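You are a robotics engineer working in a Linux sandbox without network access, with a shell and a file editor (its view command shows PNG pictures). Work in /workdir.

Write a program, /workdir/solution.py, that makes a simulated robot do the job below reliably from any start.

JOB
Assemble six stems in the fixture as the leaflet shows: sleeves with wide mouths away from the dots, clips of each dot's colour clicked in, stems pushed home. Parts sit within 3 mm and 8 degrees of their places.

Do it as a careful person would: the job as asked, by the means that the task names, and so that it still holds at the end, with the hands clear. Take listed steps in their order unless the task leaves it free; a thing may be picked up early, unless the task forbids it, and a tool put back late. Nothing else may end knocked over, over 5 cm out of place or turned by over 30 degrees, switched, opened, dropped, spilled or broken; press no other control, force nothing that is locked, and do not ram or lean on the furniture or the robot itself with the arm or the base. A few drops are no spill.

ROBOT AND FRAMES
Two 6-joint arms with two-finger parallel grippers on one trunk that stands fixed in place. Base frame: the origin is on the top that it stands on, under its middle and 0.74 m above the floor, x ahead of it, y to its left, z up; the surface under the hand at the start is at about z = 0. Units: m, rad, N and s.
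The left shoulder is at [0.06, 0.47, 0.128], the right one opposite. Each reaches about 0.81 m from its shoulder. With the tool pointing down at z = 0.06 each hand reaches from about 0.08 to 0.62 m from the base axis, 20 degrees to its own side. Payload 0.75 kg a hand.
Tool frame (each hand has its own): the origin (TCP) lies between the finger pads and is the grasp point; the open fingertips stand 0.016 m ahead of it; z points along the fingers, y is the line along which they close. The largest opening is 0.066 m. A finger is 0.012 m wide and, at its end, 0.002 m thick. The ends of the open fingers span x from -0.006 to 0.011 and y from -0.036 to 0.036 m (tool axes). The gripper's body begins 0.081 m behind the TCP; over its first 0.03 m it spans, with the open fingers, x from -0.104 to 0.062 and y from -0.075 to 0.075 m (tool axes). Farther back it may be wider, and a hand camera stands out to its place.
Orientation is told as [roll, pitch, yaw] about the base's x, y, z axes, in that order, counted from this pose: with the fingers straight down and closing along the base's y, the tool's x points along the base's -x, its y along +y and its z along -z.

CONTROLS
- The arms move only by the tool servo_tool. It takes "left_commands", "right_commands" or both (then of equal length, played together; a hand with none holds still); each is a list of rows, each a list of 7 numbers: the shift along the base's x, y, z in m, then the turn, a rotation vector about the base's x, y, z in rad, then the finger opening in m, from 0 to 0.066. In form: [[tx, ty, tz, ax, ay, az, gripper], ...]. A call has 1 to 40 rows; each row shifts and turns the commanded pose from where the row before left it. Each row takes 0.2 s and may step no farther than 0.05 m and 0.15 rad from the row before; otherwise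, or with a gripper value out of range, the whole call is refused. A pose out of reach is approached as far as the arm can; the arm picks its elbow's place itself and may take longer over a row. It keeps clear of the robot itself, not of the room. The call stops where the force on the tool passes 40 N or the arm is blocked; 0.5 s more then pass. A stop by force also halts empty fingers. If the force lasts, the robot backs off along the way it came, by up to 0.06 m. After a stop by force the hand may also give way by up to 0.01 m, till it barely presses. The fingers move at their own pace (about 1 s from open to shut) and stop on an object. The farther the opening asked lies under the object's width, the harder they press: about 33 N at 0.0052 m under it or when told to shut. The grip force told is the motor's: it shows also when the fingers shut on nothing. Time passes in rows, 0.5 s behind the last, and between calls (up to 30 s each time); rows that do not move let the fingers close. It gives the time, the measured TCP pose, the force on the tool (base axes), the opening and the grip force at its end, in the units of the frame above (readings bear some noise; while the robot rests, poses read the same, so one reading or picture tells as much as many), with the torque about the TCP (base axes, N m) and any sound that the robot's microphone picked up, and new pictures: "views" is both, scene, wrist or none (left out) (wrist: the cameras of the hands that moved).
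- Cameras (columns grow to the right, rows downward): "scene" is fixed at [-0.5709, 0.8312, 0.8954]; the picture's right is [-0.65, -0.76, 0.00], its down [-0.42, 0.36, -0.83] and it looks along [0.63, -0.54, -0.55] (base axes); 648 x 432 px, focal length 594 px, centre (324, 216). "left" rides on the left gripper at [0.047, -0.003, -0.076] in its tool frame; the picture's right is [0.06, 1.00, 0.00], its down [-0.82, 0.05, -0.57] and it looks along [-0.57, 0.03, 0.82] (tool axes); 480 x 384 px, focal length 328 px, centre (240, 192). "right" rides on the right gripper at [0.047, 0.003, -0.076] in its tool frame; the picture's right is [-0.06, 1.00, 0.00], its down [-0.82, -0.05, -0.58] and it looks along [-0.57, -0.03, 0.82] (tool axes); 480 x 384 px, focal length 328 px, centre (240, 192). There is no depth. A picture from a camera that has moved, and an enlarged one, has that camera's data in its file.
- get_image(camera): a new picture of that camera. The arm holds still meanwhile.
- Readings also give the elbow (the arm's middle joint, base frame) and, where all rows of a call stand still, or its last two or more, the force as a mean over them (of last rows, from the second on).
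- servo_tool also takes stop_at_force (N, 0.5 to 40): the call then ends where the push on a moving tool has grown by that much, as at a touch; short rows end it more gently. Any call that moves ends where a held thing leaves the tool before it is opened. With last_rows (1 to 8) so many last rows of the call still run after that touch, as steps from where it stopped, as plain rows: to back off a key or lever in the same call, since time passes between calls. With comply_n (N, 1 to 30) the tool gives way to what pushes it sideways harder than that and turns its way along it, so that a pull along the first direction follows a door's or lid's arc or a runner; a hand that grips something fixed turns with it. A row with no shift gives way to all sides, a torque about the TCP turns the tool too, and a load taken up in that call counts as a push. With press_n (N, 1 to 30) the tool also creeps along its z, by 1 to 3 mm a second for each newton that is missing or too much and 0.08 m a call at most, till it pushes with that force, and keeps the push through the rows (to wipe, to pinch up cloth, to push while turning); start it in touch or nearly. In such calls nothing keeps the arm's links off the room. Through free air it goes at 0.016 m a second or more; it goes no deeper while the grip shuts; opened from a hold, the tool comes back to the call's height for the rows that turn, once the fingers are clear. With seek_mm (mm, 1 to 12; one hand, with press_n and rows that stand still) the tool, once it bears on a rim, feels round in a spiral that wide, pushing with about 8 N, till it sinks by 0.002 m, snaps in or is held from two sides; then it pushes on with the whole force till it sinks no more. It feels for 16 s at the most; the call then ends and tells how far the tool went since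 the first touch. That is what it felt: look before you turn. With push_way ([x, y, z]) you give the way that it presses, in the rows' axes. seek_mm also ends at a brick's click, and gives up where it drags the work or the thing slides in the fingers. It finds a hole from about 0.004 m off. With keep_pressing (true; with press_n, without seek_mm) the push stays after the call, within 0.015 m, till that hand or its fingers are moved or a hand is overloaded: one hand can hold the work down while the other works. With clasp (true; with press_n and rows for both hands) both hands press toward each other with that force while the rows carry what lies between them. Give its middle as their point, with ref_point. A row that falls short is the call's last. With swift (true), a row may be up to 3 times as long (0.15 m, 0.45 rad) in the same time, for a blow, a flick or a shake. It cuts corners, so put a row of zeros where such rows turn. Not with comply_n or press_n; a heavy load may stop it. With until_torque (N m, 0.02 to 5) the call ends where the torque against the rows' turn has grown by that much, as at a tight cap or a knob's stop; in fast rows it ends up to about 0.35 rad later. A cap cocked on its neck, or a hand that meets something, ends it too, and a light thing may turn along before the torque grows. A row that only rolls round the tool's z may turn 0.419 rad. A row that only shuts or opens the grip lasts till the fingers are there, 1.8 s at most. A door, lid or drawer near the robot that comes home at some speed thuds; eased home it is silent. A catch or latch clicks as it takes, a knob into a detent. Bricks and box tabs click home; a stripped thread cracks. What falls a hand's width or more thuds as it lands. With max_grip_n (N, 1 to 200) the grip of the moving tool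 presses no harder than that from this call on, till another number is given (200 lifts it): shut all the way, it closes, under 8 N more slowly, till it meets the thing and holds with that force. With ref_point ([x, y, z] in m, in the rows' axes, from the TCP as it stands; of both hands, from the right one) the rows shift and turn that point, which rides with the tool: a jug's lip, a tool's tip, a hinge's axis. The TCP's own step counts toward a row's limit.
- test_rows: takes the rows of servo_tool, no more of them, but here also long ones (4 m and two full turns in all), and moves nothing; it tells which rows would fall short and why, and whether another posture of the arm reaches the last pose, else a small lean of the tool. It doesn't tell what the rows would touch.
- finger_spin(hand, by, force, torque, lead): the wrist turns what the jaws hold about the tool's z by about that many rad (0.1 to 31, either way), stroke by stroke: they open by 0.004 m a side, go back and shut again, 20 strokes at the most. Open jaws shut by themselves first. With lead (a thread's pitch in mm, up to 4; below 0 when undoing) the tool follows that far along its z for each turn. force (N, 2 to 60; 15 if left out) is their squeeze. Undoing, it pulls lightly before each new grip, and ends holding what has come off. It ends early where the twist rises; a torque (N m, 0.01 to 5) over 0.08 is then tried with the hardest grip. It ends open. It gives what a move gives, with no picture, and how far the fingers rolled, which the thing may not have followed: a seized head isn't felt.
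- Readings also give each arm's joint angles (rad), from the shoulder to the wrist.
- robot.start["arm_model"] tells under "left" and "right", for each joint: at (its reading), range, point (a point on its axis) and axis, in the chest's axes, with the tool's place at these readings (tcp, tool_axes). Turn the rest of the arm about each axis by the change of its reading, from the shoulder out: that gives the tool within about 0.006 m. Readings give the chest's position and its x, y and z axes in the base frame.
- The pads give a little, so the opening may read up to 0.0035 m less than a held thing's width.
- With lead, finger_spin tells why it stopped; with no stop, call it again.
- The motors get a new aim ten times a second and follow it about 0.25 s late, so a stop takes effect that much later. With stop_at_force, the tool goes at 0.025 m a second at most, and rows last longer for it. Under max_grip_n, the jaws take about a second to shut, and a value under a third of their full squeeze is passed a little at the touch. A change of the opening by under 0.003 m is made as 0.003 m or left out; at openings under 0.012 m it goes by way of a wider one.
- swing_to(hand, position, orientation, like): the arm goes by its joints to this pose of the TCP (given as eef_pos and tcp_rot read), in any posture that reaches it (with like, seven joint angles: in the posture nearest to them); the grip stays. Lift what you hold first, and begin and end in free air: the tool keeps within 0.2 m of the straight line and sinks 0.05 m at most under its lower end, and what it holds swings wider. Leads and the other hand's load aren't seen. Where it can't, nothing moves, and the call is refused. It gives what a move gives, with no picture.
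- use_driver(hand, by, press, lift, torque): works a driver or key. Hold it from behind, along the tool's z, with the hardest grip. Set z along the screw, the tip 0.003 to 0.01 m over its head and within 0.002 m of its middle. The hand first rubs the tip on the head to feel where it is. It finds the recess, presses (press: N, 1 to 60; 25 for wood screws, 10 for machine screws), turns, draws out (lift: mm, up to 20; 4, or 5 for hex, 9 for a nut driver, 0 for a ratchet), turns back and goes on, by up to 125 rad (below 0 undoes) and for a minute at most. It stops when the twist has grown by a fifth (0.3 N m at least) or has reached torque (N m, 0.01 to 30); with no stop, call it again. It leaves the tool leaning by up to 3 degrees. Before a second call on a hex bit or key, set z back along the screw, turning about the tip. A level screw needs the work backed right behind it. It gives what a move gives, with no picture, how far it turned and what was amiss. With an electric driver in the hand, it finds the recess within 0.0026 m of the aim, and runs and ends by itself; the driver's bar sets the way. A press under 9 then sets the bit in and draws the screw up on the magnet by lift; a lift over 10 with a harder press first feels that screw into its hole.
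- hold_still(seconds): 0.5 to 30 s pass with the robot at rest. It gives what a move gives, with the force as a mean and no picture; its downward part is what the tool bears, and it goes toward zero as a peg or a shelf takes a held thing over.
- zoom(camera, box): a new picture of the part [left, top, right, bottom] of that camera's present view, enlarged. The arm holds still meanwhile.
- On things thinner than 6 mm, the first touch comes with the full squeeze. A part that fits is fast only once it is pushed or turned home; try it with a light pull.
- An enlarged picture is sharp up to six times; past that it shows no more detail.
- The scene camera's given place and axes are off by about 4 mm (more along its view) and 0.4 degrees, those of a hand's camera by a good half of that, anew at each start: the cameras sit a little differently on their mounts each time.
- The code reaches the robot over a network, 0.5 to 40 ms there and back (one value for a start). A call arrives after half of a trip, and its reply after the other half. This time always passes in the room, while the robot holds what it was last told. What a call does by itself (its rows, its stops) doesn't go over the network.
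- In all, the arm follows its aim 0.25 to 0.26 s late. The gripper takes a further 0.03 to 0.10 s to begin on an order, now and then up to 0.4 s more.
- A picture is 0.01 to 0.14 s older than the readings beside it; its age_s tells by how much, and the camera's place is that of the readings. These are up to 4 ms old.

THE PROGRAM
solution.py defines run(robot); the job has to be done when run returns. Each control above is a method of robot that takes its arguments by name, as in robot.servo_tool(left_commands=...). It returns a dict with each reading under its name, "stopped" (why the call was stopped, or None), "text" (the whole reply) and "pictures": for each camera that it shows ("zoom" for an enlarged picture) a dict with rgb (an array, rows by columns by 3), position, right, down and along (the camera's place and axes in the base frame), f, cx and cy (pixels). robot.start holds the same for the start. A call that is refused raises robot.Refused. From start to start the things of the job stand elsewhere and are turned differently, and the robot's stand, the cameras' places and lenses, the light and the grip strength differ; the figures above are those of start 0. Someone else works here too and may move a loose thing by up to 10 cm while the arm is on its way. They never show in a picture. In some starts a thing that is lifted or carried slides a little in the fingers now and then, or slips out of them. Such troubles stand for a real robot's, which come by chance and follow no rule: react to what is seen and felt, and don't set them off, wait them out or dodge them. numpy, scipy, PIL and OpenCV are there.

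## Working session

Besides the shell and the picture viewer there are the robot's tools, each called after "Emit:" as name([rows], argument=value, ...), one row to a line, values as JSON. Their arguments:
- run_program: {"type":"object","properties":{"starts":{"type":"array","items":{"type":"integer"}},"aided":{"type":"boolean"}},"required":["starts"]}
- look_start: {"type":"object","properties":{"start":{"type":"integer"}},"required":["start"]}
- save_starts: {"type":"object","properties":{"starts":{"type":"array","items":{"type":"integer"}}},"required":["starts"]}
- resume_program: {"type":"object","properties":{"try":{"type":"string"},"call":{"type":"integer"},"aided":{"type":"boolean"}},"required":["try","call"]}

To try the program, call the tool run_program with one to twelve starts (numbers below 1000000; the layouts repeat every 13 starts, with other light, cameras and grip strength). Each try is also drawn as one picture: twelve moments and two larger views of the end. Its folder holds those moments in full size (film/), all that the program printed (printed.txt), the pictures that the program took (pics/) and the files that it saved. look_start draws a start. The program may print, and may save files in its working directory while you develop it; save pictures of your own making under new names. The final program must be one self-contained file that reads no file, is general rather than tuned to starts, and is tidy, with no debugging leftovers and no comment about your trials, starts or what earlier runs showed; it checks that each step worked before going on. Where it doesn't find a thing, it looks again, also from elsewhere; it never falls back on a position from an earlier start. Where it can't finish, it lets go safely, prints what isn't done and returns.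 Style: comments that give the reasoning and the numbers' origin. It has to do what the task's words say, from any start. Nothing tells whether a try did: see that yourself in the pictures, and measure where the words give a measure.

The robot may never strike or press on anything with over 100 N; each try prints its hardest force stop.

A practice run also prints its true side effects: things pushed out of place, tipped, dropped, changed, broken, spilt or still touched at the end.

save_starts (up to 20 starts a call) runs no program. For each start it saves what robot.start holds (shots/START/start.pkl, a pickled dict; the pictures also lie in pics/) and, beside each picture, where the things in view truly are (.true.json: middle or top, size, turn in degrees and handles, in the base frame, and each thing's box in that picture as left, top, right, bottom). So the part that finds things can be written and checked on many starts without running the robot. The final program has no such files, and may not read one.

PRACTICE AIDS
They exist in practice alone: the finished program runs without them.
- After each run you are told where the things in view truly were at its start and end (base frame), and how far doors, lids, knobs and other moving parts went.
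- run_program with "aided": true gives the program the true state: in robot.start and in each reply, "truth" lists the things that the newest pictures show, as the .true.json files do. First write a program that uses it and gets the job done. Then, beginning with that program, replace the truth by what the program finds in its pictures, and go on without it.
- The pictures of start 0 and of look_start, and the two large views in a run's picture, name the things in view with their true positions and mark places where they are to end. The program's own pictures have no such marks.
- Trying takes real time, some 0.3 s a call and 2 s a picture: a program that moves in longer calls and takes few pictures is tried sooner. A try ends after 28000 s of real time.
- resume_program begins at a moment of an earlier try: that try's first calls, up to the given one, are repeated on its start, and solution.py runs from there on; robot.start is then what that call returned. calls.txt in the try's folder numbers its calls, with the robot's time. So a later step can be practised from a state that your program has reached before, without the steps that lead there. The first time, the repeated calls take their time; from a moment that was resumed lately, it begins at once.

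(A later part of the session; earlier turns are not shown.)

```bash
cd /workdir; cat dev/p6_job.py
```

```text
# ----------------------------------------------------------------------------- the job

UP = np.array([0, 0, 1.0])
EXACT = np.zeros(6)
HOME = 32.7         # a stem's middle along its sleeve when its collar meets the wide mouth
BORE_PLAY = 2.5     # the bore is this much wider than the stem all round, so the stem lies low
CLIP_SEAT = 12.2    # a clip's middle over the sleeve's axis once it has clicked in,
CLIP_PROUD = 1.2    # and how much higher it lies on the catches before that
TILT = 6 * DEG      # lifts a sleeve's narrow end 10 mm over its wide one, clear of the posts
TRIES = 12          # at each step
SEARCHES = 8        # of the whole table, in all


def read_dots(picture, fixture):
    """By bay, the colours of the dots that show if the fixture has this pose in the camera."""
    disc = np.array([(x, y, 0) for x in (-4, 0, 4) for y in (-4, 0, 4)])
    return {number: colour for number, colour in product(range(6), CLIPS)
            if picture.share(colour, apply(fixture, disc + (bay_x(number), DOT_Y, PLATE))) > 0.85}


def fork_upright(picture, stem):
    """Whether both prongs' ends show, and the slot between them, for this pose in the camera."""
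    ends = [picture.share("orange", apply(stem, [(-106.8, side * y, z) for y in (4.3, 5.1, 5.9) for z in (-3, -1.5, 0)]))
            for side in (-1, 1)]
    slot = picture.share("orange", apply(stem, [(-108, y, z) for y in (-1, 0, 1) for z in (-4.5, -3.5)]))
    return min(ends) - slot > 0.25


def centred(picture, camera, rod):
    """A rod's pose slid along it just so far that a whole stem overhangs no end that is in sight."""
    def bare(x):
        across = apply(inv(camera) @ rod, [(x, y, 0) for y in (-3, 0, 3)])
        return picture.share("table", across) + picture.share("grey", across) > 0.9

    beyond = np.array([x for x in range(-175, 176, 5) if bare(x)])
    return rod @ shift(min(range(-70, 71, 10), key=lambda x: np.sum(np.abs(beyond - x) < 105) + abs(x) / 10))


class Bay:
    def __init__(self, number):
        self.number, self.x = number, bay_x(number)
        # The sleeve's narrow end, and with it the clip's roller, points to the dot.
        self.seat = shift(self.x, 0, SEAT) @ turn(z=-90 * DEG)
        self.colour = None
        self.sleeve = self.clip = self.stem = None      # the poses of the parts that are in it
        self.clicked = self.home = self.checked = False
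        self.suspect, self.alarms = False, 0            # whether its sleeve may have been knocked, and how often it seemed so
        self.rolls, self.rolling = 0, None              # how often its stem has been rolled, and which way

    @property
    def pocket(self):
        """Where a clip lies before it is pressed in."""
        return self.sleeve @ shift(POCKET, 0, CLIP_SEAT + CLIP_PROUD)

    def contents(self):
        parts = (SLEEVE, self.sleeve), (CLIPS.get(self.colour), self.clip), (STEM, self.stem)
        return [(kind.shape, place) for kind, place in parts if place is not None]

    def explains(self, place):
        """Whether a sleeve seen at this pose is just the one in this bay, taken to be higher."""
        ends = apply(inv(self.seat) @ place, [(-25, 0, 0), (25, 0, 0)])
        return self.sleeve is not None and (np.abs(ends[:, :2]) < (60, 10)).all()

    def lacks(self):
        """The steps that are still to do here."""
        steps = {"sleeve": self.sleeve is not None, "second look": not self.suspect,
                 "clip": self.clicked, "stem": self.home, "last check": self.checked}
        return [step for step, done in steps.items() if not done]


class Job:
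    def __init__(self, robot):
        self.arms = [Arm(robot, "right"), Arm(robot, "left")]
        self.plan = Planner(self.arms)
        self.bays = [Bay(number) for number in range(6)]
        self.busy = self.arms[0]            # the one arm that is not parked
        self.holds = {}                     # by a kind's name, the grasps that will fit the next one
        self.searches = 0

    # ---- getting about

    def park(self, arm):
        arm.opening = 66.0
        self.move(arm, arm.base @ hand_pose(400, np.sign(arm.pivots[0, 1]) * 430, 200))

    def move(self, arm, goal):
        """Up, across and down."""
        for hand in self.plan.route(arm, goal):
            error = gap(arm.hand, hand)
            if norm(error[:3]) > 8 or norm(error[3:]) > 3 * DEG:
                arm.go(hand)

    def travel(self, arm, goal):
        if self.busy is not arm:
            self.park(self.busy)
        self.busy = arm
        self.move(arm, goal)

    def view(self, arm, point, distance, **options):
        """A picture of this point, or None if this arm can't get one."""
        hand = self.plan.viewpoint(arm, np.array(point, float), distance, **options)
        if hand is None:
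            return None
        arm.opening = 66.0
        try:
            self.travel(arm, hand)
        except (Mishap, arm.robot.Refused):
            return None
        return arm.picture()

    def blockers(self, arm, x=0.0, reach=1.5 * PITCH, but=None):
        """The load, and the parts in the bays within reach of x, but for the one at that pose."""
        things = [(shape, place) for bay in self.bays if abs(bay.x - x) < reach
                  for shape, place in bay.contents() if place is not but]
        return things + ([(arm.load.kind.shape, arm.hand @ arm.held)] if arm.load else [])

    def see_fixture(self, arm, picture):
        return arm.locate(picture, FIXTURE, [np.eye(4)], EXACT, self.blockers(arm, reach=np.inf)) is not None

    def see_fitted(self, arm, picture, kind, guesses, loose, but):
        blockers = self.blockers(arm, guesses[0][0, 3], but=but) + [(FIXTURE, np.eye(4))]
        return arm.locate(picture, kind.shape, guesses, loose, blockers)

    def resee_sleeve(self, arm, picture, bay, loose):
        place = self.see_fitted(arm, picture, SLEEVE, [bay.sleeve], loose, bay.sleeve)
        if place is not None:
            bay.sleeve = place
        return place is not None

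    def confirm_sleeve(self, arm, picture, bay):
        """The same from close by, where a sleeve can't fail to show unless it has been knocked.
        After two alarms, though, the pictures are taken to be at fault."""
        if not self.resee_sleeve(arm, picture, bay, spread(0.5, 0.5, 0.3, 1, 0.3, 0.3)) and bay.alarms < 2:
            bay.suspect, bay.alarms = True, bay.alarms + 1
            raise Mishap("the sleeve does not show where it was")

    # ---- finding things

    def spots(self, arm):
        """Points that, seen from 380 mm, cover this arm's half of the table."""
        side = np.sign(arm.pivots[0, 1])
        return [apply(arm.base, (x, side * y, 0))
                for x, y in ((310, 200), (530, 260), (530, 440), (290, 420), (70, 250), (110, 70))]

    def fixture_at(self, arm, picture, patch):
        """The pose of the fixture that shows as this patch, or None. Its edges fit nearly as well
        the other way round, which the dots rule out, or one bay off, so that is tried too."""
        def merit(sighting):
            return sighting.merit * (len(read_dots(picture, sighting.in_camera)) >= 3)

        best = max((arm.sight(picture, FIXTURE, level(patch, 0) @ turn(z=end), spread(10, 10, 0, 0, 0, 5))
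                    for end in (0, np.pi)), key=merit)
        best = max((arm.sight(picture, FIXTURE, level(best.pose) @ shift(x), spread(5, 5, 0, 0, 0, 1))
                    for x in (-PITCH, 0, PITCH)), key=merit)
        return level(best.pose) if best.score > 0.5 and merit(best) else None

    def find_fixture(self):
        """The arm that finds the fixture, and its pose. Both arms have to reach it, so begin between them."""
        for arm in self.arms:
            for point in [(330, 0, 0), (270, 0, 0), (390, 0, 0)] + self.spots(arm):
                picture = self.view(arm, point, 380)
                for patch in picture.patches(arm.camera, "grey", 295, 165, PLATE)[:2] if picture else []:
                    place = self.fixture_at(arm, picture, patch)
                    if place is not None:
                        return arm, place
        raise Mishap("the fixture is nowhere to be seen")

    def calibrate(self, arm):
        """Show the filter the fixture from several sides, and read the dots meanwhile."""
        facing, seen = -np.sign(arm.pivots[0, 1]), 0
        for x, distance, yaw in ((0, 330, 90), (-40, 250, 30), (40, 210, 75), (-80, 220, -15)):
            picture = self.view(arm, (x, -facing * 30, BEAM), distance, yaws=facing * (yaw + np.array([0, 15])))
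            if picture and self.see_fixture(arm, picture):
                seen += 1
                for number, colour in read_dots(picture, inv(arm.camera)).items():
                    self.bays[number].colour = colour
        if seen < 2:
            raise Mishap(f"the {arm.side} camera does not make out the fixture")

    def find_leaflet(self, arm):
        """It stands right behind the fixture, and the wall 40 mm behind its top. Until it is
        found, all of that strip counts as taken."""
        picture = self.view(arm, (230, 0, 60), 480, yaws=(-30, -15, 0, 15, 30))
        place = picture and arm.locate(picture, LEAFLET, [shift(175)], spread(8, 25, 0.5, 0.2, 0.5, 3))
        if place is not None:
            self.plan.room[0] = (place @ turn(y=30 * DEG), (0, -210, 0), (250, 210, 304))

    def identify(self, arm, picture, part, loose, habit=1.05):
        """The best sighting of a part near its pose, any way round and in any rest; on the rail
        it can only be upright. Where two fit about equally, it is taken to be upright, and by
        the factor `habit` to lie as it was believed to."""
        nestled = part.floor is None and part.shape is not ROD
        blockers = self.blockers(arm, part.pose[0, 3]) + [(FIXTURE, np.eye(4))] if nestled else []
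        rests = part.kind.rests[:1] if part.floor == RAIL else part.kind.rests
        sightings = [(arm.sight(picture, part.shape, part.ground @ turn(z=end * DEG), loose, blockers, rest),
                      (1.1 if rest is rests[0] else 1) * (habit if rest is part.rest and not end else 1))
                     for rest in rests for end in range(0, 360, 90 if part.small else 180)]
        return max(sightings, key=lambda pair: pair[0].merit * pair[1])[0]

    def see_rack(self, arm, picture, point):
        """The rack's pose, if it shows clearly under this point. It is light and may get shoved."""
        for patch in picture.patches(arm.camera, "wood", 230, 50, BOARD):
            if (np.abs(apply(inv(patch), point)[:2]) < (140, 45)).all():
                # A patch's heading comes in steps of 11 degrees, more than one fit can bridge.
                rack = max((arm.sight(picture, RACK, level(patch, 0) @ turn(z=yaw * DEG), spread(15, 4, 0, 0, 0, 2))
                            for yaw in (-4, 0, 4)), key=lambda sighting: sighting.merit)
                clear = rack.score > 0.7 and rack.whole > 0.5
                if clear or not self.plan.rack:     # a rough idea of an obstacle is better than none
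                    self.plan.rack = [(rack.pose, *box) for box in RACK.boxes]
                if clear:
                    return rack.pose
        return None

    def clip_at(self, arm, picture, kind, patch):
        """The clip that shows as this patch. Its size tells little of its height, so it lies
        where the line of sight meets the rail, the board, the fixture's plate or the table."""
        rail, board, plate, table = (Part(kind, arm.lifted(patch, floor), floor) for floor in (RAIL, BOARD, PLATE, 0))
        if clearance(level(plate.pose, 0)[None, :3, 3], self.plan.bench[:1]) < 0:
            return plate
        ring = [(15 * np.cos(a), 15 * np.sin(a), -3) for a in np.arange(16) * np.pi / 8]
        wood = picture.share("wood", apply(inv(arm.camera) @ rail.pose, ring))
        rack = self.see_rack(arm, picture, rail.pose[:3, 3]) if wood else None
        if rack is None:
            return rail if wood > 0.5 else table
        return next((part for part, outline in ((rail, (115, 5.5)), (board, (116, 26)))
                     if (np.abs((inv(rack) @ part.pose)[:2, 3]) < outline).all()), table)

    def part_at(self, arm, picture, kind, patch):
        """The part that shows as this patch, or None if there can't be one."""
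        plan, part = self.plan, Part(kind, patch, 0)
        if kind is STEM and clearance(apply(part.pose, kind.shape.core), plan.bench[:1]).min() < 0:
            return Part(kind, arm.lifted(patch, BEAM))      # it leans on the fixture, or lies across it
        if part.small:
            part = self.clip_at(arm, picture, kind, patch)
        middle = level(part.pose, 5)[None, :3, 3]
        # All that can lie flat on the fixture is a clip beside the cradles, and a dot is none.
        dots = [(shift(bay.x, DOT_Y), (-10, -10, 0), (10, 10, PLATE))
                for bay in self.bays if bay.colour in (None, kind.shape.colour)]
        barred = plan.bench[1:2] + dots if part.floor == PLATE else plan.bench[:1]
        if min(plan.distances(arm, middle, False), clearance(middle, barred)) < 0:
            return None
        if kind is SLEEVE and clearance(apply(level(part.pose, 5), kind.shape.core), plan.bench[:1]).min() < 0:
            return Part(kind, arm.lifted(patch, PLATE / 2))     # one end is on the plate
        return part

    def scan(self, arm, picture, kinds):
        """Add the parts of these kinds that lie about in this picture to the list."""
        plan = self.plan
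        for bay in self.bays:
            if bay.stem is not None:
                picture.cover(apply(inv(arm.camera) @ bay.stem, [(-112, -9, 0), (112, -9, 0), (112, 9, 0), (-112, 9, 0)]))
        for kind in kinds:
            for patch in picture.patches(arm.camera, kind.shape.colour, kind.length, kind.width, kind.rests[0][2, 3])[:8]:
                part = self.part_at(arm, picture, kind, patch)
                if part is None:
                    continue
                best = self.identify(arm, arm.picture(part.pose[:3, 3]) if part.small else picture, part,
                                     spread(2 + kind.length / 30, 3, 0.3, 0.5, 0.3, 1 + 200 / kind.length))
                found = Part(kind, best.pose, part.floor, best.score * best.whole)
                same = [other for other in plan.loose if other.kind is kind and
                        (np.abs(apply(inv(other.frame), found.pose[:3, 3])[:2]) < (kind.length * 0.7 + 8, 20)).all()]
                if best.score > ENOUGH and best.whole > 0.6 and all(other.score < found.score for other in same):
                    plan.loose = [other for other in plan.loose if other not in same] + [found]

    def survey(self, arm):
        for point in self.spots(arm):
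            picture = self.view(arm, point, 380)
            if picture:
                self.scan(arm, picture, [SLEEVE, STEM, *CLIPS.values()])

    def look_for(self, arm, kind, point):
        picture = self.view(arm, point, 300)
< truncated lines 275-519 >
...     self.see_fixture(arm, picture)
        return picture

    # ---- the sleeves

    def fit_sleeve(self, bay):
        arm = self.fetch(SLEEVE, [bay.seat, bay.seat @ shift(z=26) @ turn(y=-TILT)])
        self.bring(arm, bay.seat @ turn(y=-TILT), bay, 50)
        self.seat_sleeve(arm, bay.seat)
        self.let_go(arm, 30)
        self.check_sleeve(arm, self.look_at(arm, bay.seat[:3, 3] + 20 * arm.hand[:3, 0] * (1, 1, 0), CRUISE), bay)
        self.plan.bench.append((bay.seat, (-56, -20, -40), (56, 20, 19)))       # with room for its clip

    def seat_sleeve(self, arm, seat):
        """The cradle leaves 0.7 mm at the ends, less than the arm's scatter. So the wide end goes
        in first, on a slant that brings it up to its stops. Pressed down there, the sleeve levels
        between the pads; were the hand to level it, joints would turn back and make it swerve."""
        def hand_at(x, z):
            return seat @ shift(x, aside, z) @ turn(y=-TILT) @ inv(arm.held)

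        def miss():
            return (inv(seat) @ arm.hand @ arm.held)[:3, 3]

        # At the stops the soft arm gives way round its shoulder. The posts leave it 1.4 mm for
        # that: a sleeve that is pressed on to one rolls over. So aim against it, or come again.
        aside = 0.5 * np.sign(arm.pivots[0, 1])
        for _ in range(3):
            for x, z, pace in ((10, 27, 20), (6.5, 18, 8), (3, 11, 4)):
                arm.go(hand_at(x, z), pace)
            arm.go(hand_at(-2.5, 5), 3, touching=True)
            if abs(miss()[1]) < 1.4 and miss()[0] > -3:
                break
            aside -= 0.4 * miss()[1]
        # Once it is nearly down and sinks no more, a harder push could only twist it in the fingers.
        for _ in range(4):
            height = miss()[2]
            if height < 1:
                break
            arm.lean(-4 * UP - 1.5 * seat[:3, 0])
            if height - 0.4 < miss()[2] < 3:
                break
        # With its wide end on top of the stops, its middle stays 3.5 mm high.
        if miss()[2] > (2.5 if miss()[0] < -2.5 else 4):
            raise Mishap("the sleeve is caught on the posts")

    def check_sleeve(self, arm, picture, bay):
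        place = self.see_fitted(arm, picture, SLEEVE, [bay.seat @ turn(x=roll * DEG) for roll in (0, -30, 30)],
                                spread(1.5, 1.5, 1.5, 8, 2, 2), bay.sleeve)
        bay.suspect = False
        if not near(place, bay.seat, spread(2, 2, 2.5, 6, 2.5, 2.5)):
            bay.sleeve, bay.home = None, False
            self.plan.loose.append(Part(SLEEVE, bay.seat if place is None else place))
            raise Mishap("the sleeve does not sit in its cradle")
        bay.sleeve = place

    def hover(self, bay):
        """The left arm, which reaches all the wide mouths, brought over this bay's."""
        self.travel(self.arms[1], level(bay.sleeve, CRUISE) @ hand_pose(-75, pitch=-20 * DEG))
        return self.arms[1]

    def inspect(self, bay):
        """See whether a sleeve still sits, with no load in the way."""
        if self.busy.load:
            self.put_down(self.busy, self.holds[self.busy.load.kind.name])
        arm = self.hover(bay)
        self.check_sleeve(arm, self.look_at(arm, apply(bay.sleeve, (-30, 0, 0)), CRUISE), bay)

    # ---- the clips

    def fit_clip(self, bay):
        kind = CLIPS[bay.colour]
        arm = self.fetch(kind, [shift(z=z) @ bay.pocket for z in (2, 22)])
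        self.resee_sleeve(arm, self.bring(arm, bay.pocket, bay, 34), bay, spread(0.7, 0.7, 0.3, 1.5, 0.3, 0.5))
        arm.sounds = ""
        self.lay_clip(arm, bay)
        clip = self.see_clip(arm, bay)
        # On the pocket's rim a clip lies askew or off its middle; its tilt is hard to see. It
        # has to lie truer to be pressed a second time.
        for limits in (spread(2, 2.2, 3, 15, 16, 7), spread(1.2, 1.5, 3, 15, 16, 5)):
            if not near(clip, bay.pocket, limits):
                break
            if "snap" in arm.sounds or self.press(arm, clip):
                bay.clip, bay.clicked = bay.pocket @ shift(z=-CLIP_PROUD), True
                return
            arm.grip(kind.opening)
            clip = self.see_clip(arm, bay)
        if clip is None:
            self.find_lost(arm, kind, bay.pocket)
        else:
            self.plan.loose.append(Part(kind, shift(z=1) @ clip))       # as high as the rim would hold it
        raise Mishap("the clip has not clicked in")

    def lay_clip(self, arm, bay):
        """The pocket leaves 1 mm all round, and a little more at the roller's open end. The clip
        is set down firmly, lest it drop and hop."""
        for z in (17, 10):
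            arm.go(shift(z=z) @ bay.pocket @ inv(arm.held), 15)
        picture = arm.picture()
        self.see_load(arm, picture, spread(0.5, 0.3, 0.8, 1, 2, 1))
        self.confirm_sleeve(arm, picture, bay)
        hand = bay.pocket @ shift(0.4) @ inv(arm.held)
        arm.sink(shift(z=6) @ hand)
        arm.settle(shift(z=5) @ hand, (0.8, 2.5))
        arm.sink(shift(z=-1.5) @ hand, touching=True)
        self.let_go(arm, 14)

    def see_clip(self, arm, bay):
        picture = arm.picture()
        self.resee_sleeve(arm, picture, bay, spread(0.7, 0.7, 0.3, 2, 0.3, 0.5))
        guesses = [bay.pocket, bay.pocket @ turn(z=np.pi)]
        return arm.locate(picture, CLIPS[bay.colour].shape, guesses, spread(2, 1.5, 0.5, 6, 6, 6))

    def press(self, arm, clip):
        """Press on the clip with the shut fingertips, 4 N more at a time, until it clicks. In
        the grip it would only slide."""
        hand = arm.hand
        corner = max(((x, 0, 0) for x in (-5, 5)), key=lambda c: -apply(hand, c)[2])
        corner = np.array(corner) * min(1, abs(hand[2, 0]) / 0.1)
        hand = shift(*(apply(clip, (0, 0, CLIP_MIDDLE)) - apply(hand, corner))) @ hand
        arm.grip(0)
        arm.go(shift(z=5) @ hand, 8)
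        arm.settle(shift(z=4) @ hand, (1.2, 2.5), 2)
        arm.sink(shift(z=-1) @ hand)
        for _ in range(7):
            if "snap" not in arm.sounds:
                arm.lean(-4 * UP)
        arm.go(shift(z=25) @ arm.hand, 15)
        return "snap" in arm.sounds

    # ---- the stems

    def fit_stem(self, bay):
        if bay.stem is None:
            self.thread(bay)
        right, left = self.arms
        self.push_home(left, bay)
        while not self.check_stem(left, bay):
            self.roll_stem(right, bay)
            self.push_home(left, bay)
        bay.home = True
        self.plan.bench.append((bay.stem, (-108, -9, -40), (108, 9, 7)))

    def thread(self, bay):
        def stem_at(tip):
            # Aim high: a sleeve that is lifted falls back, one that is pressed is levered out. The
            # mouth takes a tip that is 5.5 mm off, which leaves more room for that than the bore.
            return level(bay.sleeve) @ shift(tip - 108, 0, 2 if tip < -40 else 1)

        arm = self.fetch(STEM, [shift(z=20) @ stem_at(70), stem_at(-90)])
        # The fingers stop 15 mm short of the sleeve's mouth.
        last = min(85, -66 + 108 - inv(arm.held)[0, 3])
        self.bring(arm, stem_at(last), bay, 68)         # high enough to clear the clips even if it droops
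        arm.go(shift(z=40) @ stem_at(-95) @ inv(arm.held))
        arm.go(stem_at(-80) @ inv(arm.held), 15)
        for _ in range(3):
            arm.go(stem_at(-68) @ inv(arm.held), 15)
            picture = arm.picture()
            self.see_load(arm, picture, spread(1, 0.5, 0.7, 1, 1, 0.7))
            self.see_fixture(arm, picture)      # first, since the rings of the mouth look alike
            self.confirm_sleeve(arm, picture, bay)
            if norm(apply(inv(stem_at(-68)) @ arm.hand @ arm.held, (108, 0, 0))[1:]) < 4:
                break
        # Only ever forwards: a joint that turns back makes the hand swerve. The steps are
        # short at the mouth, so that a miss is felt before it pushes hard.
        for tip in np.r_[-60, -53, -46, np.linspace(-38, last, 9)]:
            arm.go(stem_at(tip) @ inv(arm.held), 8, touching=-50 < tip < -35)
            lag = -(inv(stem_at(tip)) @ arm.hand @ arm.held)[0, 3]
            if lag > 5 and tip < 50:
                bay.suspect = True
                for back in np.arange(tip - lag - 12, -90, -15):
                    arm.go(stem_at(back) @ inv(arm.held), 8)
                raise Mishap("the stem is stuck")
        bay.stem = arm.hand @ arm.held
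        self.let_go(arm, 18)

    def push_home(self, arm, bay):
        """Push the head with the fingers' front edges, which leaves the stem free to follow the
        bore. Leaning back by 20 degrees makes these edges upright."""
        axis = level(bay.sleeve)
        head = apply(inv(axis) @ bay.stem, (-108, 0, 0))[0]

        def hand_at(x, z=-9):
            return axis @ hand_pose(x, 0, z, 0, -20 * DEG)

        if arm is not self.busy or norm(gap(arm.hand, hand_at(head))[:3]) > 120:
            self.travel(arm, self.plan.above(arm, hand_at(head - 32)))
        arm.opening = 6.0
        arm.go(hand_at(head - 32, 14))
        for x in np.linspace(min(head - 22, -100), -88, max(int((-88 - head) / 15), 0) + 3):
            arm.go(hand_at(x), 8)
        # The edges are 5 mm ahead of the hand's origin. Stop 1 mm short and lean for the rest:
        # an arm that is just ordered further gives way sideways and rolls the sleeve.
        arm.go(hand_at(HOME - 108 - 6), 8, touching=True)
        arm.lean(7 * axis[:3, 0])
        arm.go(hand_at(-100, 0), 10)
        arm.go(hand_at(-100, 25), 15)
        bay.stem = axis @ shift(HOME, 0, -BORE_PLAY)

    def check_stem(self, arm, bay):
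        """Make sure that the stem is home in a seated sleeve. False if it needs rolling."""
        picture = self.look_at(arm, apply(bay.sleeve, (-55, 0, 0)), CRUISE)
        self.check_sleeve(arm, picture, bay)
        home = level(bay.sleeve) @ shift(HOME, 0, -BORE_PLAY)
        place = self.see_fitted(arm, picture, STEM, [home], spread(4, 1, 0.3, 2, 0.2, 1), bay.stem)
        bay.stem = home @ shift(-60) if place is None else place
        # Eight rolls make a whole turn; if none of them has looked right, the pictures are at fault.
        upright = fork_upright(picture, inv(arm.camera) @ bay.stem) or bay.rolls >= 8
        # Rolled, the collar's corner may catch 5 mm short of home.
        if not near(place, home, spread(2 if upright else 7, 2.5, 2.5, 8, 4, 4)):
            bay.home = False
            raise Mishap("the stem is not home")
        return upright

    def roll_stem(self, arm, bay):
        """The eight-sided shaft may lie on any of its flats. Take its free end on a slant and
        set the hand upright: that rolls it by 40 degrees, and it tips over on to the next flat."""
        def hand_at(roll, end, z=-STEM.depth):
            return level(bay.stem) @ turn(x=roll * DEG) @ hand_pose(70, 0, z, end * DEG)

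        bay.rolls += 1
        ways = product((-40, 40), (0, 180))
        slant, end = bay.rolling = bay.rolling or min(
            ways, key=lambda way: self.plan.cost(arm, [hand_at(roll, way[1], 30) for roll in (way[0], 0)]))
        arm.opening = 66.0
        self.travel(arm, self.plan.above(arm, hand_at(slant, end, 30)))
        self.see_fixture(arm, arm.picture())
        arm.opening = STEM.opening
        arm.go(hand_at(slant, end, 12), 15)
        arm.go(hand_at(slant, end), 8)
        arm.settle(hand_at(slant, end), (1.2, 2))
        arm.grip(0)
        try:
            arm.go(shift(z=-2) @ hand_at(0, end), 8)        # a little low, since the lower finger has lifted it
        finally:
            self.let_go(arm, 30, STEM.opening)

    # ---- the whole

    def look_over(self, bay):
        bay.home = bay.checked = self.check_stem(self.hover(bay), bay)

    def recover(self):
        """Get the hand into free air, and see where a lost part has got to."""
        arm, lost = self.busy, None
        if arm.load and not arm.holding:
            # The hand stops late: the part may lie anywhere along the last 160 mm of its way.
            back = -gap(arm.origin, arm.hand)[:3] * (1, 1, 0)
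            trail = [shift(*back * d / (norm(back) + 1)) @ arm.hand @ arm.held for d in (0, 55, 110, 165) if d < norm(back) + 25]
            lost, arm.load = (arm.load.kind, *trail), None
        arm.troubles += 1
        arm.bad_poses.append(arm.hand)
        arm.go(self.plan.way_out(arm), 20)
        if lost:
            self.find_lost(arm, *lost)
        for part in list(self.plan.loose):
            # A clip that has been fumbled may lie at another level than it was thought to.
            if part.small and part.floor is not None and not part.score and not arm.load:
                self.look_for(arm, part.kind, part.pose[:3, 3])

    def attempt(self, goal, bay):
        """Do this step in this bay, and before it any earlier one that has come undone."""
        steps = {"sleeve": self.fit_sleeve, "second look": self.inspect,
                 "clip": self.fit_clip, "stem": self.fit_stem, "last check": self.look_over}
        mishap = None
        for _ in range(TRIES):
            try:
                if mishap:
                    self.recover()
                while goal in bay.lacks():
                    step = bay.lacks()[0]
                    for other in self.bays:
                        other.checked &= step == "last check"
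                    steps[step](bay)
                return
            except Exception as error:      # a refused call or a singular fit is a mishap like any other
                mishap = error
                print(f"Bay {bay.number + 1}: {mishap}.")
                if self.searches > SEARCHES:
                    break
        raise Mishap(f"bay {bay.number + 1} can't be finished")

    def withdraw(self):
        """Lay down what is still in the fingers, and get clear of the work."""
        for _ in range(3):
            with suppress(Exception):
                if self.busy.load:
                    self.recover()
                if self.busy.load:
                    self.put_down(self.busy, None)
                return self.park(self.busy)

    def run(self):
        """The leaflet's order: the nearest bay whole, then five sleeves, five clips, five stems."""
        first, *others = self.bays
        try:
            self.prepare()
            for bays in ([first], others):
                for goal, bay in product(("sleeve", "clip", "stem"), bays):
                    self.attempt(goal, bay)
            # Work in one bay may disturb another, so all are looked over, and again after a repair.
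            for bay in self.bays[::-1] * 3:
                self.attempt("last check", bay)
        except Exception as error:
            print(f"Giving up: {error}.")
        self.withdraw()
        missing = [f"bay {bay.number + 1} ({', '.join(bay.lacks())})" for bay in self.bays if bay.lacks()]
        print(f"Not done: {', '.join(missing)}." if missing else "All six stems are assembled.")


def run(robot):
    Job(robot).run()
```

```bash
cd /workdir; sed -n 272,525p dev/p6_job.py
```

```text
    def look_for(self, arm, kind, point):
        picture = self.view(arm, point, 300)
        if picture:
            self.scan(arm, picture, [kind])

    def find_lost(self, arm, kind, *places):
        """Look for a part that has left the fingers at one of these poses. Unless it turns up on
        the table, it may have come to rest on the fixture below."""
        known, sightings = len(self.plan.loose), []
        for place in places:
            self.look_for(arm, kind, place[:3, 3] * (1, 1, 0))
            if len(self.plan.loose) > known:
                return
        for place in places:
            picture = self.by_fixture(kind, place) and self.view(arm, level(place, SEAT)[:3, 3], 220)
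            for guess in self.perches(arm, picture, kind, place) if picture and self.see_fixture(arm, picture) else []:
                # The first fit begins too far off to tell which side is up.
                for loose in (spread(10, 10, 4, 10, 6, 8), spread(4, 2, 3, 12, 4, 3)):
                    sightings.append(self.identify(arm, picture, Part(kind, guess), loose))
                    guess = sightings[-1].pose
        sightings = [sighting for sighting in sightings if sighting.score > ENOUGH
                     and not (kind is SLEEVE and any(bay.explains(sighting.pose) for bay in self.bays))]
        if sightings:
            self.plan.loose.append(Part(kind, max(sightings, key=lambda sighting: sighting.merit).pose))

    def by_fixture(self, kind, place):
        return clearance(level(place, 0)[None, :3, 3], self.plan.bench[:1])[0] < kind.length / 2

    def perches(self, arm, picture, kind, place):
        """How a part may lie on the fixture below this pose: at any of its levels. A sleeve may also
        roll into the groove between two others, or lean from the posts or the plate down to the table."""
        guesses = [level(place, z) @ kind.rests[0] for z in (PLATE, BEAM, POSTS, SEAT + SLEEVE_AXIS)]
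        if kind is SLEEVE:
            guesses.append(shift(round(place[0, 3] / PITCH) * PITCH, place[1, 3], SEAT + 14.5) @ turn(z=90 * DEG))
            guesses += [level(place, 20) @ shift(30 * end) @ kind.rests[0] @ turn(y=22 * end * DEG) for end in (-1, 1)]
            # Both are grey, so its patch shows only where the fixture's is left out.
            corners = [corner for _, low, high in self.plan.bench[:2] for corner in product(*zip(low, high))]
            patches = picture.without(apply(inv(arm.camera), corners)).patches(arm.camera, "grey", kind.length, kind.width, 20)
            guesses += [patch for patch in patches if abs(patch[0, 3]) < 150 and self.by_fixture(kind, patch)]
        return guesses

    def search(self, kind):
        """Look the table over again until a part of this kind turns up, each time from
        other viewpoints."""
        self.searches += 1
        if self.searches > SEARCHES:
            raise Mishap(f"no {kind.name} is to be found")
        offset, distance = ((0, 340), (70, 270), (-70, 270))[self.searches % 3]
        for arm in sorted(self.arms, key=lambda arm: arm is not self.busy):
            for point in self.spots(arm) + [np.array([0, DOT_Y, PLATE])]:
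                picture = self.view(arm, point + (offset, offset / 2, 0), distance)
                if picture:
                    self.scan(arm, picture, [kind])
                if any(part.kind is kind for part in self.plan.loose):
                    return

    def prepare(self):
        for arm in self.arms:
            self.park(arm)
        for arm in self.arms:
            if not (arm.find_mount() or self.view(arm, self.spots(arm)[0], 300) and arm.find_mount()):
                raise Mishap(f"the {arm.side} camera does not make out its fingers")
        first, fixture = self.find_fixture()
        self.plan.bench = [(np.eye(4), (-150, -100, -20), (150, 68, PLATE - 0.5)),
                           (np.eye(4), (-141, -58, 0), (141, 58, POSTS + 2))]
        self.plan.room = [(shift(165) @ turn(y=30 * DEG), (0, -260, 0), (250, 260, 304)),
                          (shift(365), (0, -2000, 0), (500, 2000, 2000))]
        for arm in self.arms:
            arm.anchor(inv(fixture), spread(25, 25, 0, 0, 0, 4) if arm is first else spread(4, 4, 0, 0, 0, 1))
        for arm in sorted(self.arms, key=lambda arm: arm is not first):
            arm.base = first.base
            self.calibrate(arm)
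            if arm is first:
                self.find_leaflet(arm)
            self.survey(arm)
        if not all(bay.colour for bay in self.bays):
            raise Mishap("the colours of the dots can't be read")

    # ---- taking a part

    def choose(self, kind):
        """A part of this kind, and the grasp and arm to fit it with, or else to move it. First
        come those that are perched or have tumbled, or lie close to the fixture, which is the
        more in the way the fuller it gets; then the awkward ones, since the near bays leave more choice."""
        plan, holds, options = self.plan, self.holds[kind.name], []
        for part in [part for part in plan.loose if part.kind is kind]:
            grasp, arm = plan.useful_grasp(part, holds, 8)
            close = abs(part.pose[1, 3]) < 170
            urgency = 200 * (part.floor is None) + 100 * (not part.upright) + 50 * part.handled + 30 * close
            options.append((urgency + (grasp.cost if arm else -1), part, grasp, arm))
        for _, part, grasp, arm in sorted(options, key=lambda option: -option[0]):
            if arm is None:
                # There are few places that both arms reach, so the one that can fit it had better move it.
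                spares = makeshifts(kind) + lug_grasps(part)
                grasp, arm = plan.grasp(part, {arm: [spare._replace(cost=spare.cost + 6 * (not holds[arm])) for spare in spares]
                                               for arm in self.arms})
            if arm:
                return part, grasp, arm
            plan.loose.remove(part)
        return None

    def pick(self, part, grasp, arm):
        """One try at taking a part. It is looked at twice on the way down, as it may have been moved."""
        planned, rest, arm.opening = part.frame, part.rest, 66.0
        self.travel(arm, self.plan.above(arm, planned @ grasp.hand))
        # How far it may be off in height, roll and pitch. A clip's size tells little of its
        # height, a stem's outline little of its roll.
        perched = {"sleeve": (2, 8, 4), "stem": (15, 0.5, 10)}.get(part.kind.name, (0.3, 8, 8))
        tilts = perched if part.floor is None else (0.3, 0.5, 0.3)
        for first in (True, False):
            picture = arm.picture(part.pose[:3, 3] if part.small else None)
            if first:
                # Among the fixture's many edges a wrong way round fits more easily by chance. And
                # two viewpoints that disagree must not send the hand to and fro for ever.
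                habit = (2 if part.floor is None else 1.05) + 0.2 * part.looks
                part.looks += 1
                place = arm.believe(self.identify(arm, picture, part, spread(7, 7, *tilts, 4 + 4 * part.small), habit))
            else:
                lie = inv(part.frame) @ part.pose
                place = arm.believe(arm.sight(picture, part.shape, part.frame, spread(2, 2, *tilts, 2), (), lie))
            if place is None:
                self.plan.loose.remove(part)
                arm.bad_poses.append(arm.hand)
                return self.find_lost(arm, part.kind, part.pose)
            part.put(centred(picture, arm.camera, place) if part.shape is ROD and first else place)
            if (part.rest is not rest or not near(part.frame, planned, spread(15, 15, 15, 8, 8, 8))
                    or self.plan.cost(arm, [part.frame @ grasp.hand]) == np.inf):
                return None         # to be planned anew
            if first:
                arm.go(part.frame @ grasp.hand @ shift(z=-30))
        self.close_on(part, grasp, arm)

    def close_on(self, part, grasp, arm):
        kind, hand = part.kind, part.frame @ grasp.hand
        part.score = 0          # it may get shoved now, so any later sighting of it is better
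        arm.opening = grasp.opening
        for back in (16, 9):
            if not arm.resting:
                arm.go(hand @ shift(z=-back), 8)
        # A thin rod's picture tells little about its height, so the table is felt for instead.
        # A perched one is taken up to 5 mm deeper than it seems to need.
        if not arm.settle(hand @ shift(z=-9), (3, 6) if kind is STEM else (1.5, 3)):
            raise Mishap(f"something is in the way to the {kind.name}")
        if kind is STEM:
            arm.feel(hand[:3, 2], 12 if part.floor is None else 20)
            if part.floor == 0:
                part.pose = shift(z=apply(arm.hand, fingers(grasp.opening))[:, 2].min() - 0.3) @ part.pose
        else:
            arm.go(hand, 8)
            arm.settle(hand, (1.5, 1.2))
            # A slanting finger may meet the table early; that will do for a thick part.
            if arm.hand[2, 3] - hand[2, 3] > kind.width / 4:
                raise Mishap(f"the fingers don't get down beside the {kind.name}")
        # A clip weighs next to nothing. Should it slip under the full squeeze, it would shoot off the table.
        arm.grip(0, 8 if part.small else 200)
        if not (kind.fits(arm.width) if grasp.square else arm.holding):
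            arm.grip(grasp.opening)
            raise Mishap(f"the fingers did not close on the {kind.name}")
        self.plan.loose.remove(part)
        arm.take(part, pinched(inv(arm.hand) @ part.pose), grasp)
        if part.shape is ROD and abs(part.pose[2, 0]) > np.sin(4 * DEG):
            # Its upper end may be in a sleeve's mouth, though by 30 mm at most on such a slant.
            hand = shift(*level(part.pose)[:3, 0] * -45 * np.sign(part.pose[2, 0])) @ arm.hand
            arm.go(hand, 8)
        arm.go(shift(z=16) @ arm.hand, 15)
        arm.go(self.plan.above(arm, hand), 25)

    def put_down(self, arm, holds):
        """Lay the load where it can be taken with one of these holds, if any are given."""
        part = self.plan.handy_spot(arm, holds)
        if part is None:
            raise Mishap(f"there is no room to put the {arm.load.kind.name} down")
        hand = part.pose @ inv(arm.held)
        self.travel(arm, self.plan.above(arm, hand))
        arm.go(hand @ shift(z=-20), 25)
        arm.check_grip()
        for z, pace in ((8.5, 8), (3.5, 4)):
            if not arm.resting:
                arm.go(shift(z=z) @ hand, pace)
        arm.settle(shift(z=0.5) @ hand, (6, 1), 3)
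        # It has to be looked for if it has landed on something, or if its ends were never seen.
        as_planned = gap(hand, arm.hand)[2] < 5 and arm.load.shape is not ROD
        self.let_go(arm, 30)
        if as_planned:
            part.handled = True
            self.plan.loose.append(part)
        else:
            self.look_for(arm, part.kind, part.pose[:3, 3])

    def fetch(self, kind, places):
        """The arm that holds a part of this kind ready for these places; it fetches one unless
        it still does. One that has given trouble twice is put down and taken afresh."""
        self.holds[kind.name] = self.plan.holds(kind, places)
        for _ in range(16):
            arm = self.busy
            if arm.load and arm.load.kind is kind and arm.grasp.square and arm.troubles < 2:
                return arm
            if arm.load:
                self.put_down(arm, self.holds[arm.load.kind.name])
            choice = self.choose(kind)
            if choice:
                self.pick(*choice)
            else:
                self.search(kind)
        raise Mishap(f"no {kind.name} can be taken")

    def see_load(self, arm, picture, loose):
        arm.check_grip()
        kind, arm.held = arm.load.kind, pinched(arm.held)
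        if not kind.fits(arm.width):
            arm.grasp = arm.grasp._replace(square=False)
            raise Mishap(f"the {kind.name} has turned in the fingers")
        # The fingers hide too much of a clip to tell a slide from a chance fit, but it can't be far off.
        held = arm.locate_held(picture, kind.shape, arm.follow_tip(picture) if kind is STEM else arm.held, loose,
                               slides=1 if arm.load.small else 3)
        if held is not None:
            arm.held = held
        elif not arm.load.small:
            raise Mishap(f"the {kind.name} can't be made out between the fingers")

    def bring(self, arm, place, bay, height):
        """Carry the load over its place and take bearings from a row of the bay's posts."""
        arm.check_grip()
        hand = shift(z=height) @ place @ inv(arm.held)
        hands = [arm.aimed(hand, np.array([bay.x, y, POSTS])) for y in (-48, 48)]
        self.travel(arm, self.plan.easiest(arm, sorted(hands, key=lambda other: norm(gap(hand, other))) + [hand]))
        picture = arm.picture()
        if not arm.load.small:
            self.see_load(arm, picture, spread(2, 0.7, 2, 1, 4, 1.5))
        if not self.see_fixture(arm, picture):
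            raise Mishap("the fixture can't be made out")
        return picture

    def let_go(self, arm, rise, opening=None):
        arm.relax()
        arm.grip(opening or arm.grasp.opening)
        arm.load = None
        arm.go(arm.hand @ shift(z=-rise), 15)

    def look_at(self, arm, point, z):
        """Open wide, rise to this height and take a picture of the point."""
        arm.opening = 66.0
        hand = raised(arm.hand, z)
        nearer = shift(*(arm.base[:3, 1] * np.sign(arm.pivots[0, 1]) * 40)) @ hand
        arm.go(self.plan.easiest(arm, [arm.aimed(hand, point), hand, nearer]))
        picture = arm.picture()
        self.see_fixture(arm, picture)
        return picture

    # ---- the sleeves

    def fit_sleeve(self, bay):
        arm = self.fetch(SLEEVE, [bay.seat, bay.seat @ shift(z=26) @ turn(y=-TILT)])
```

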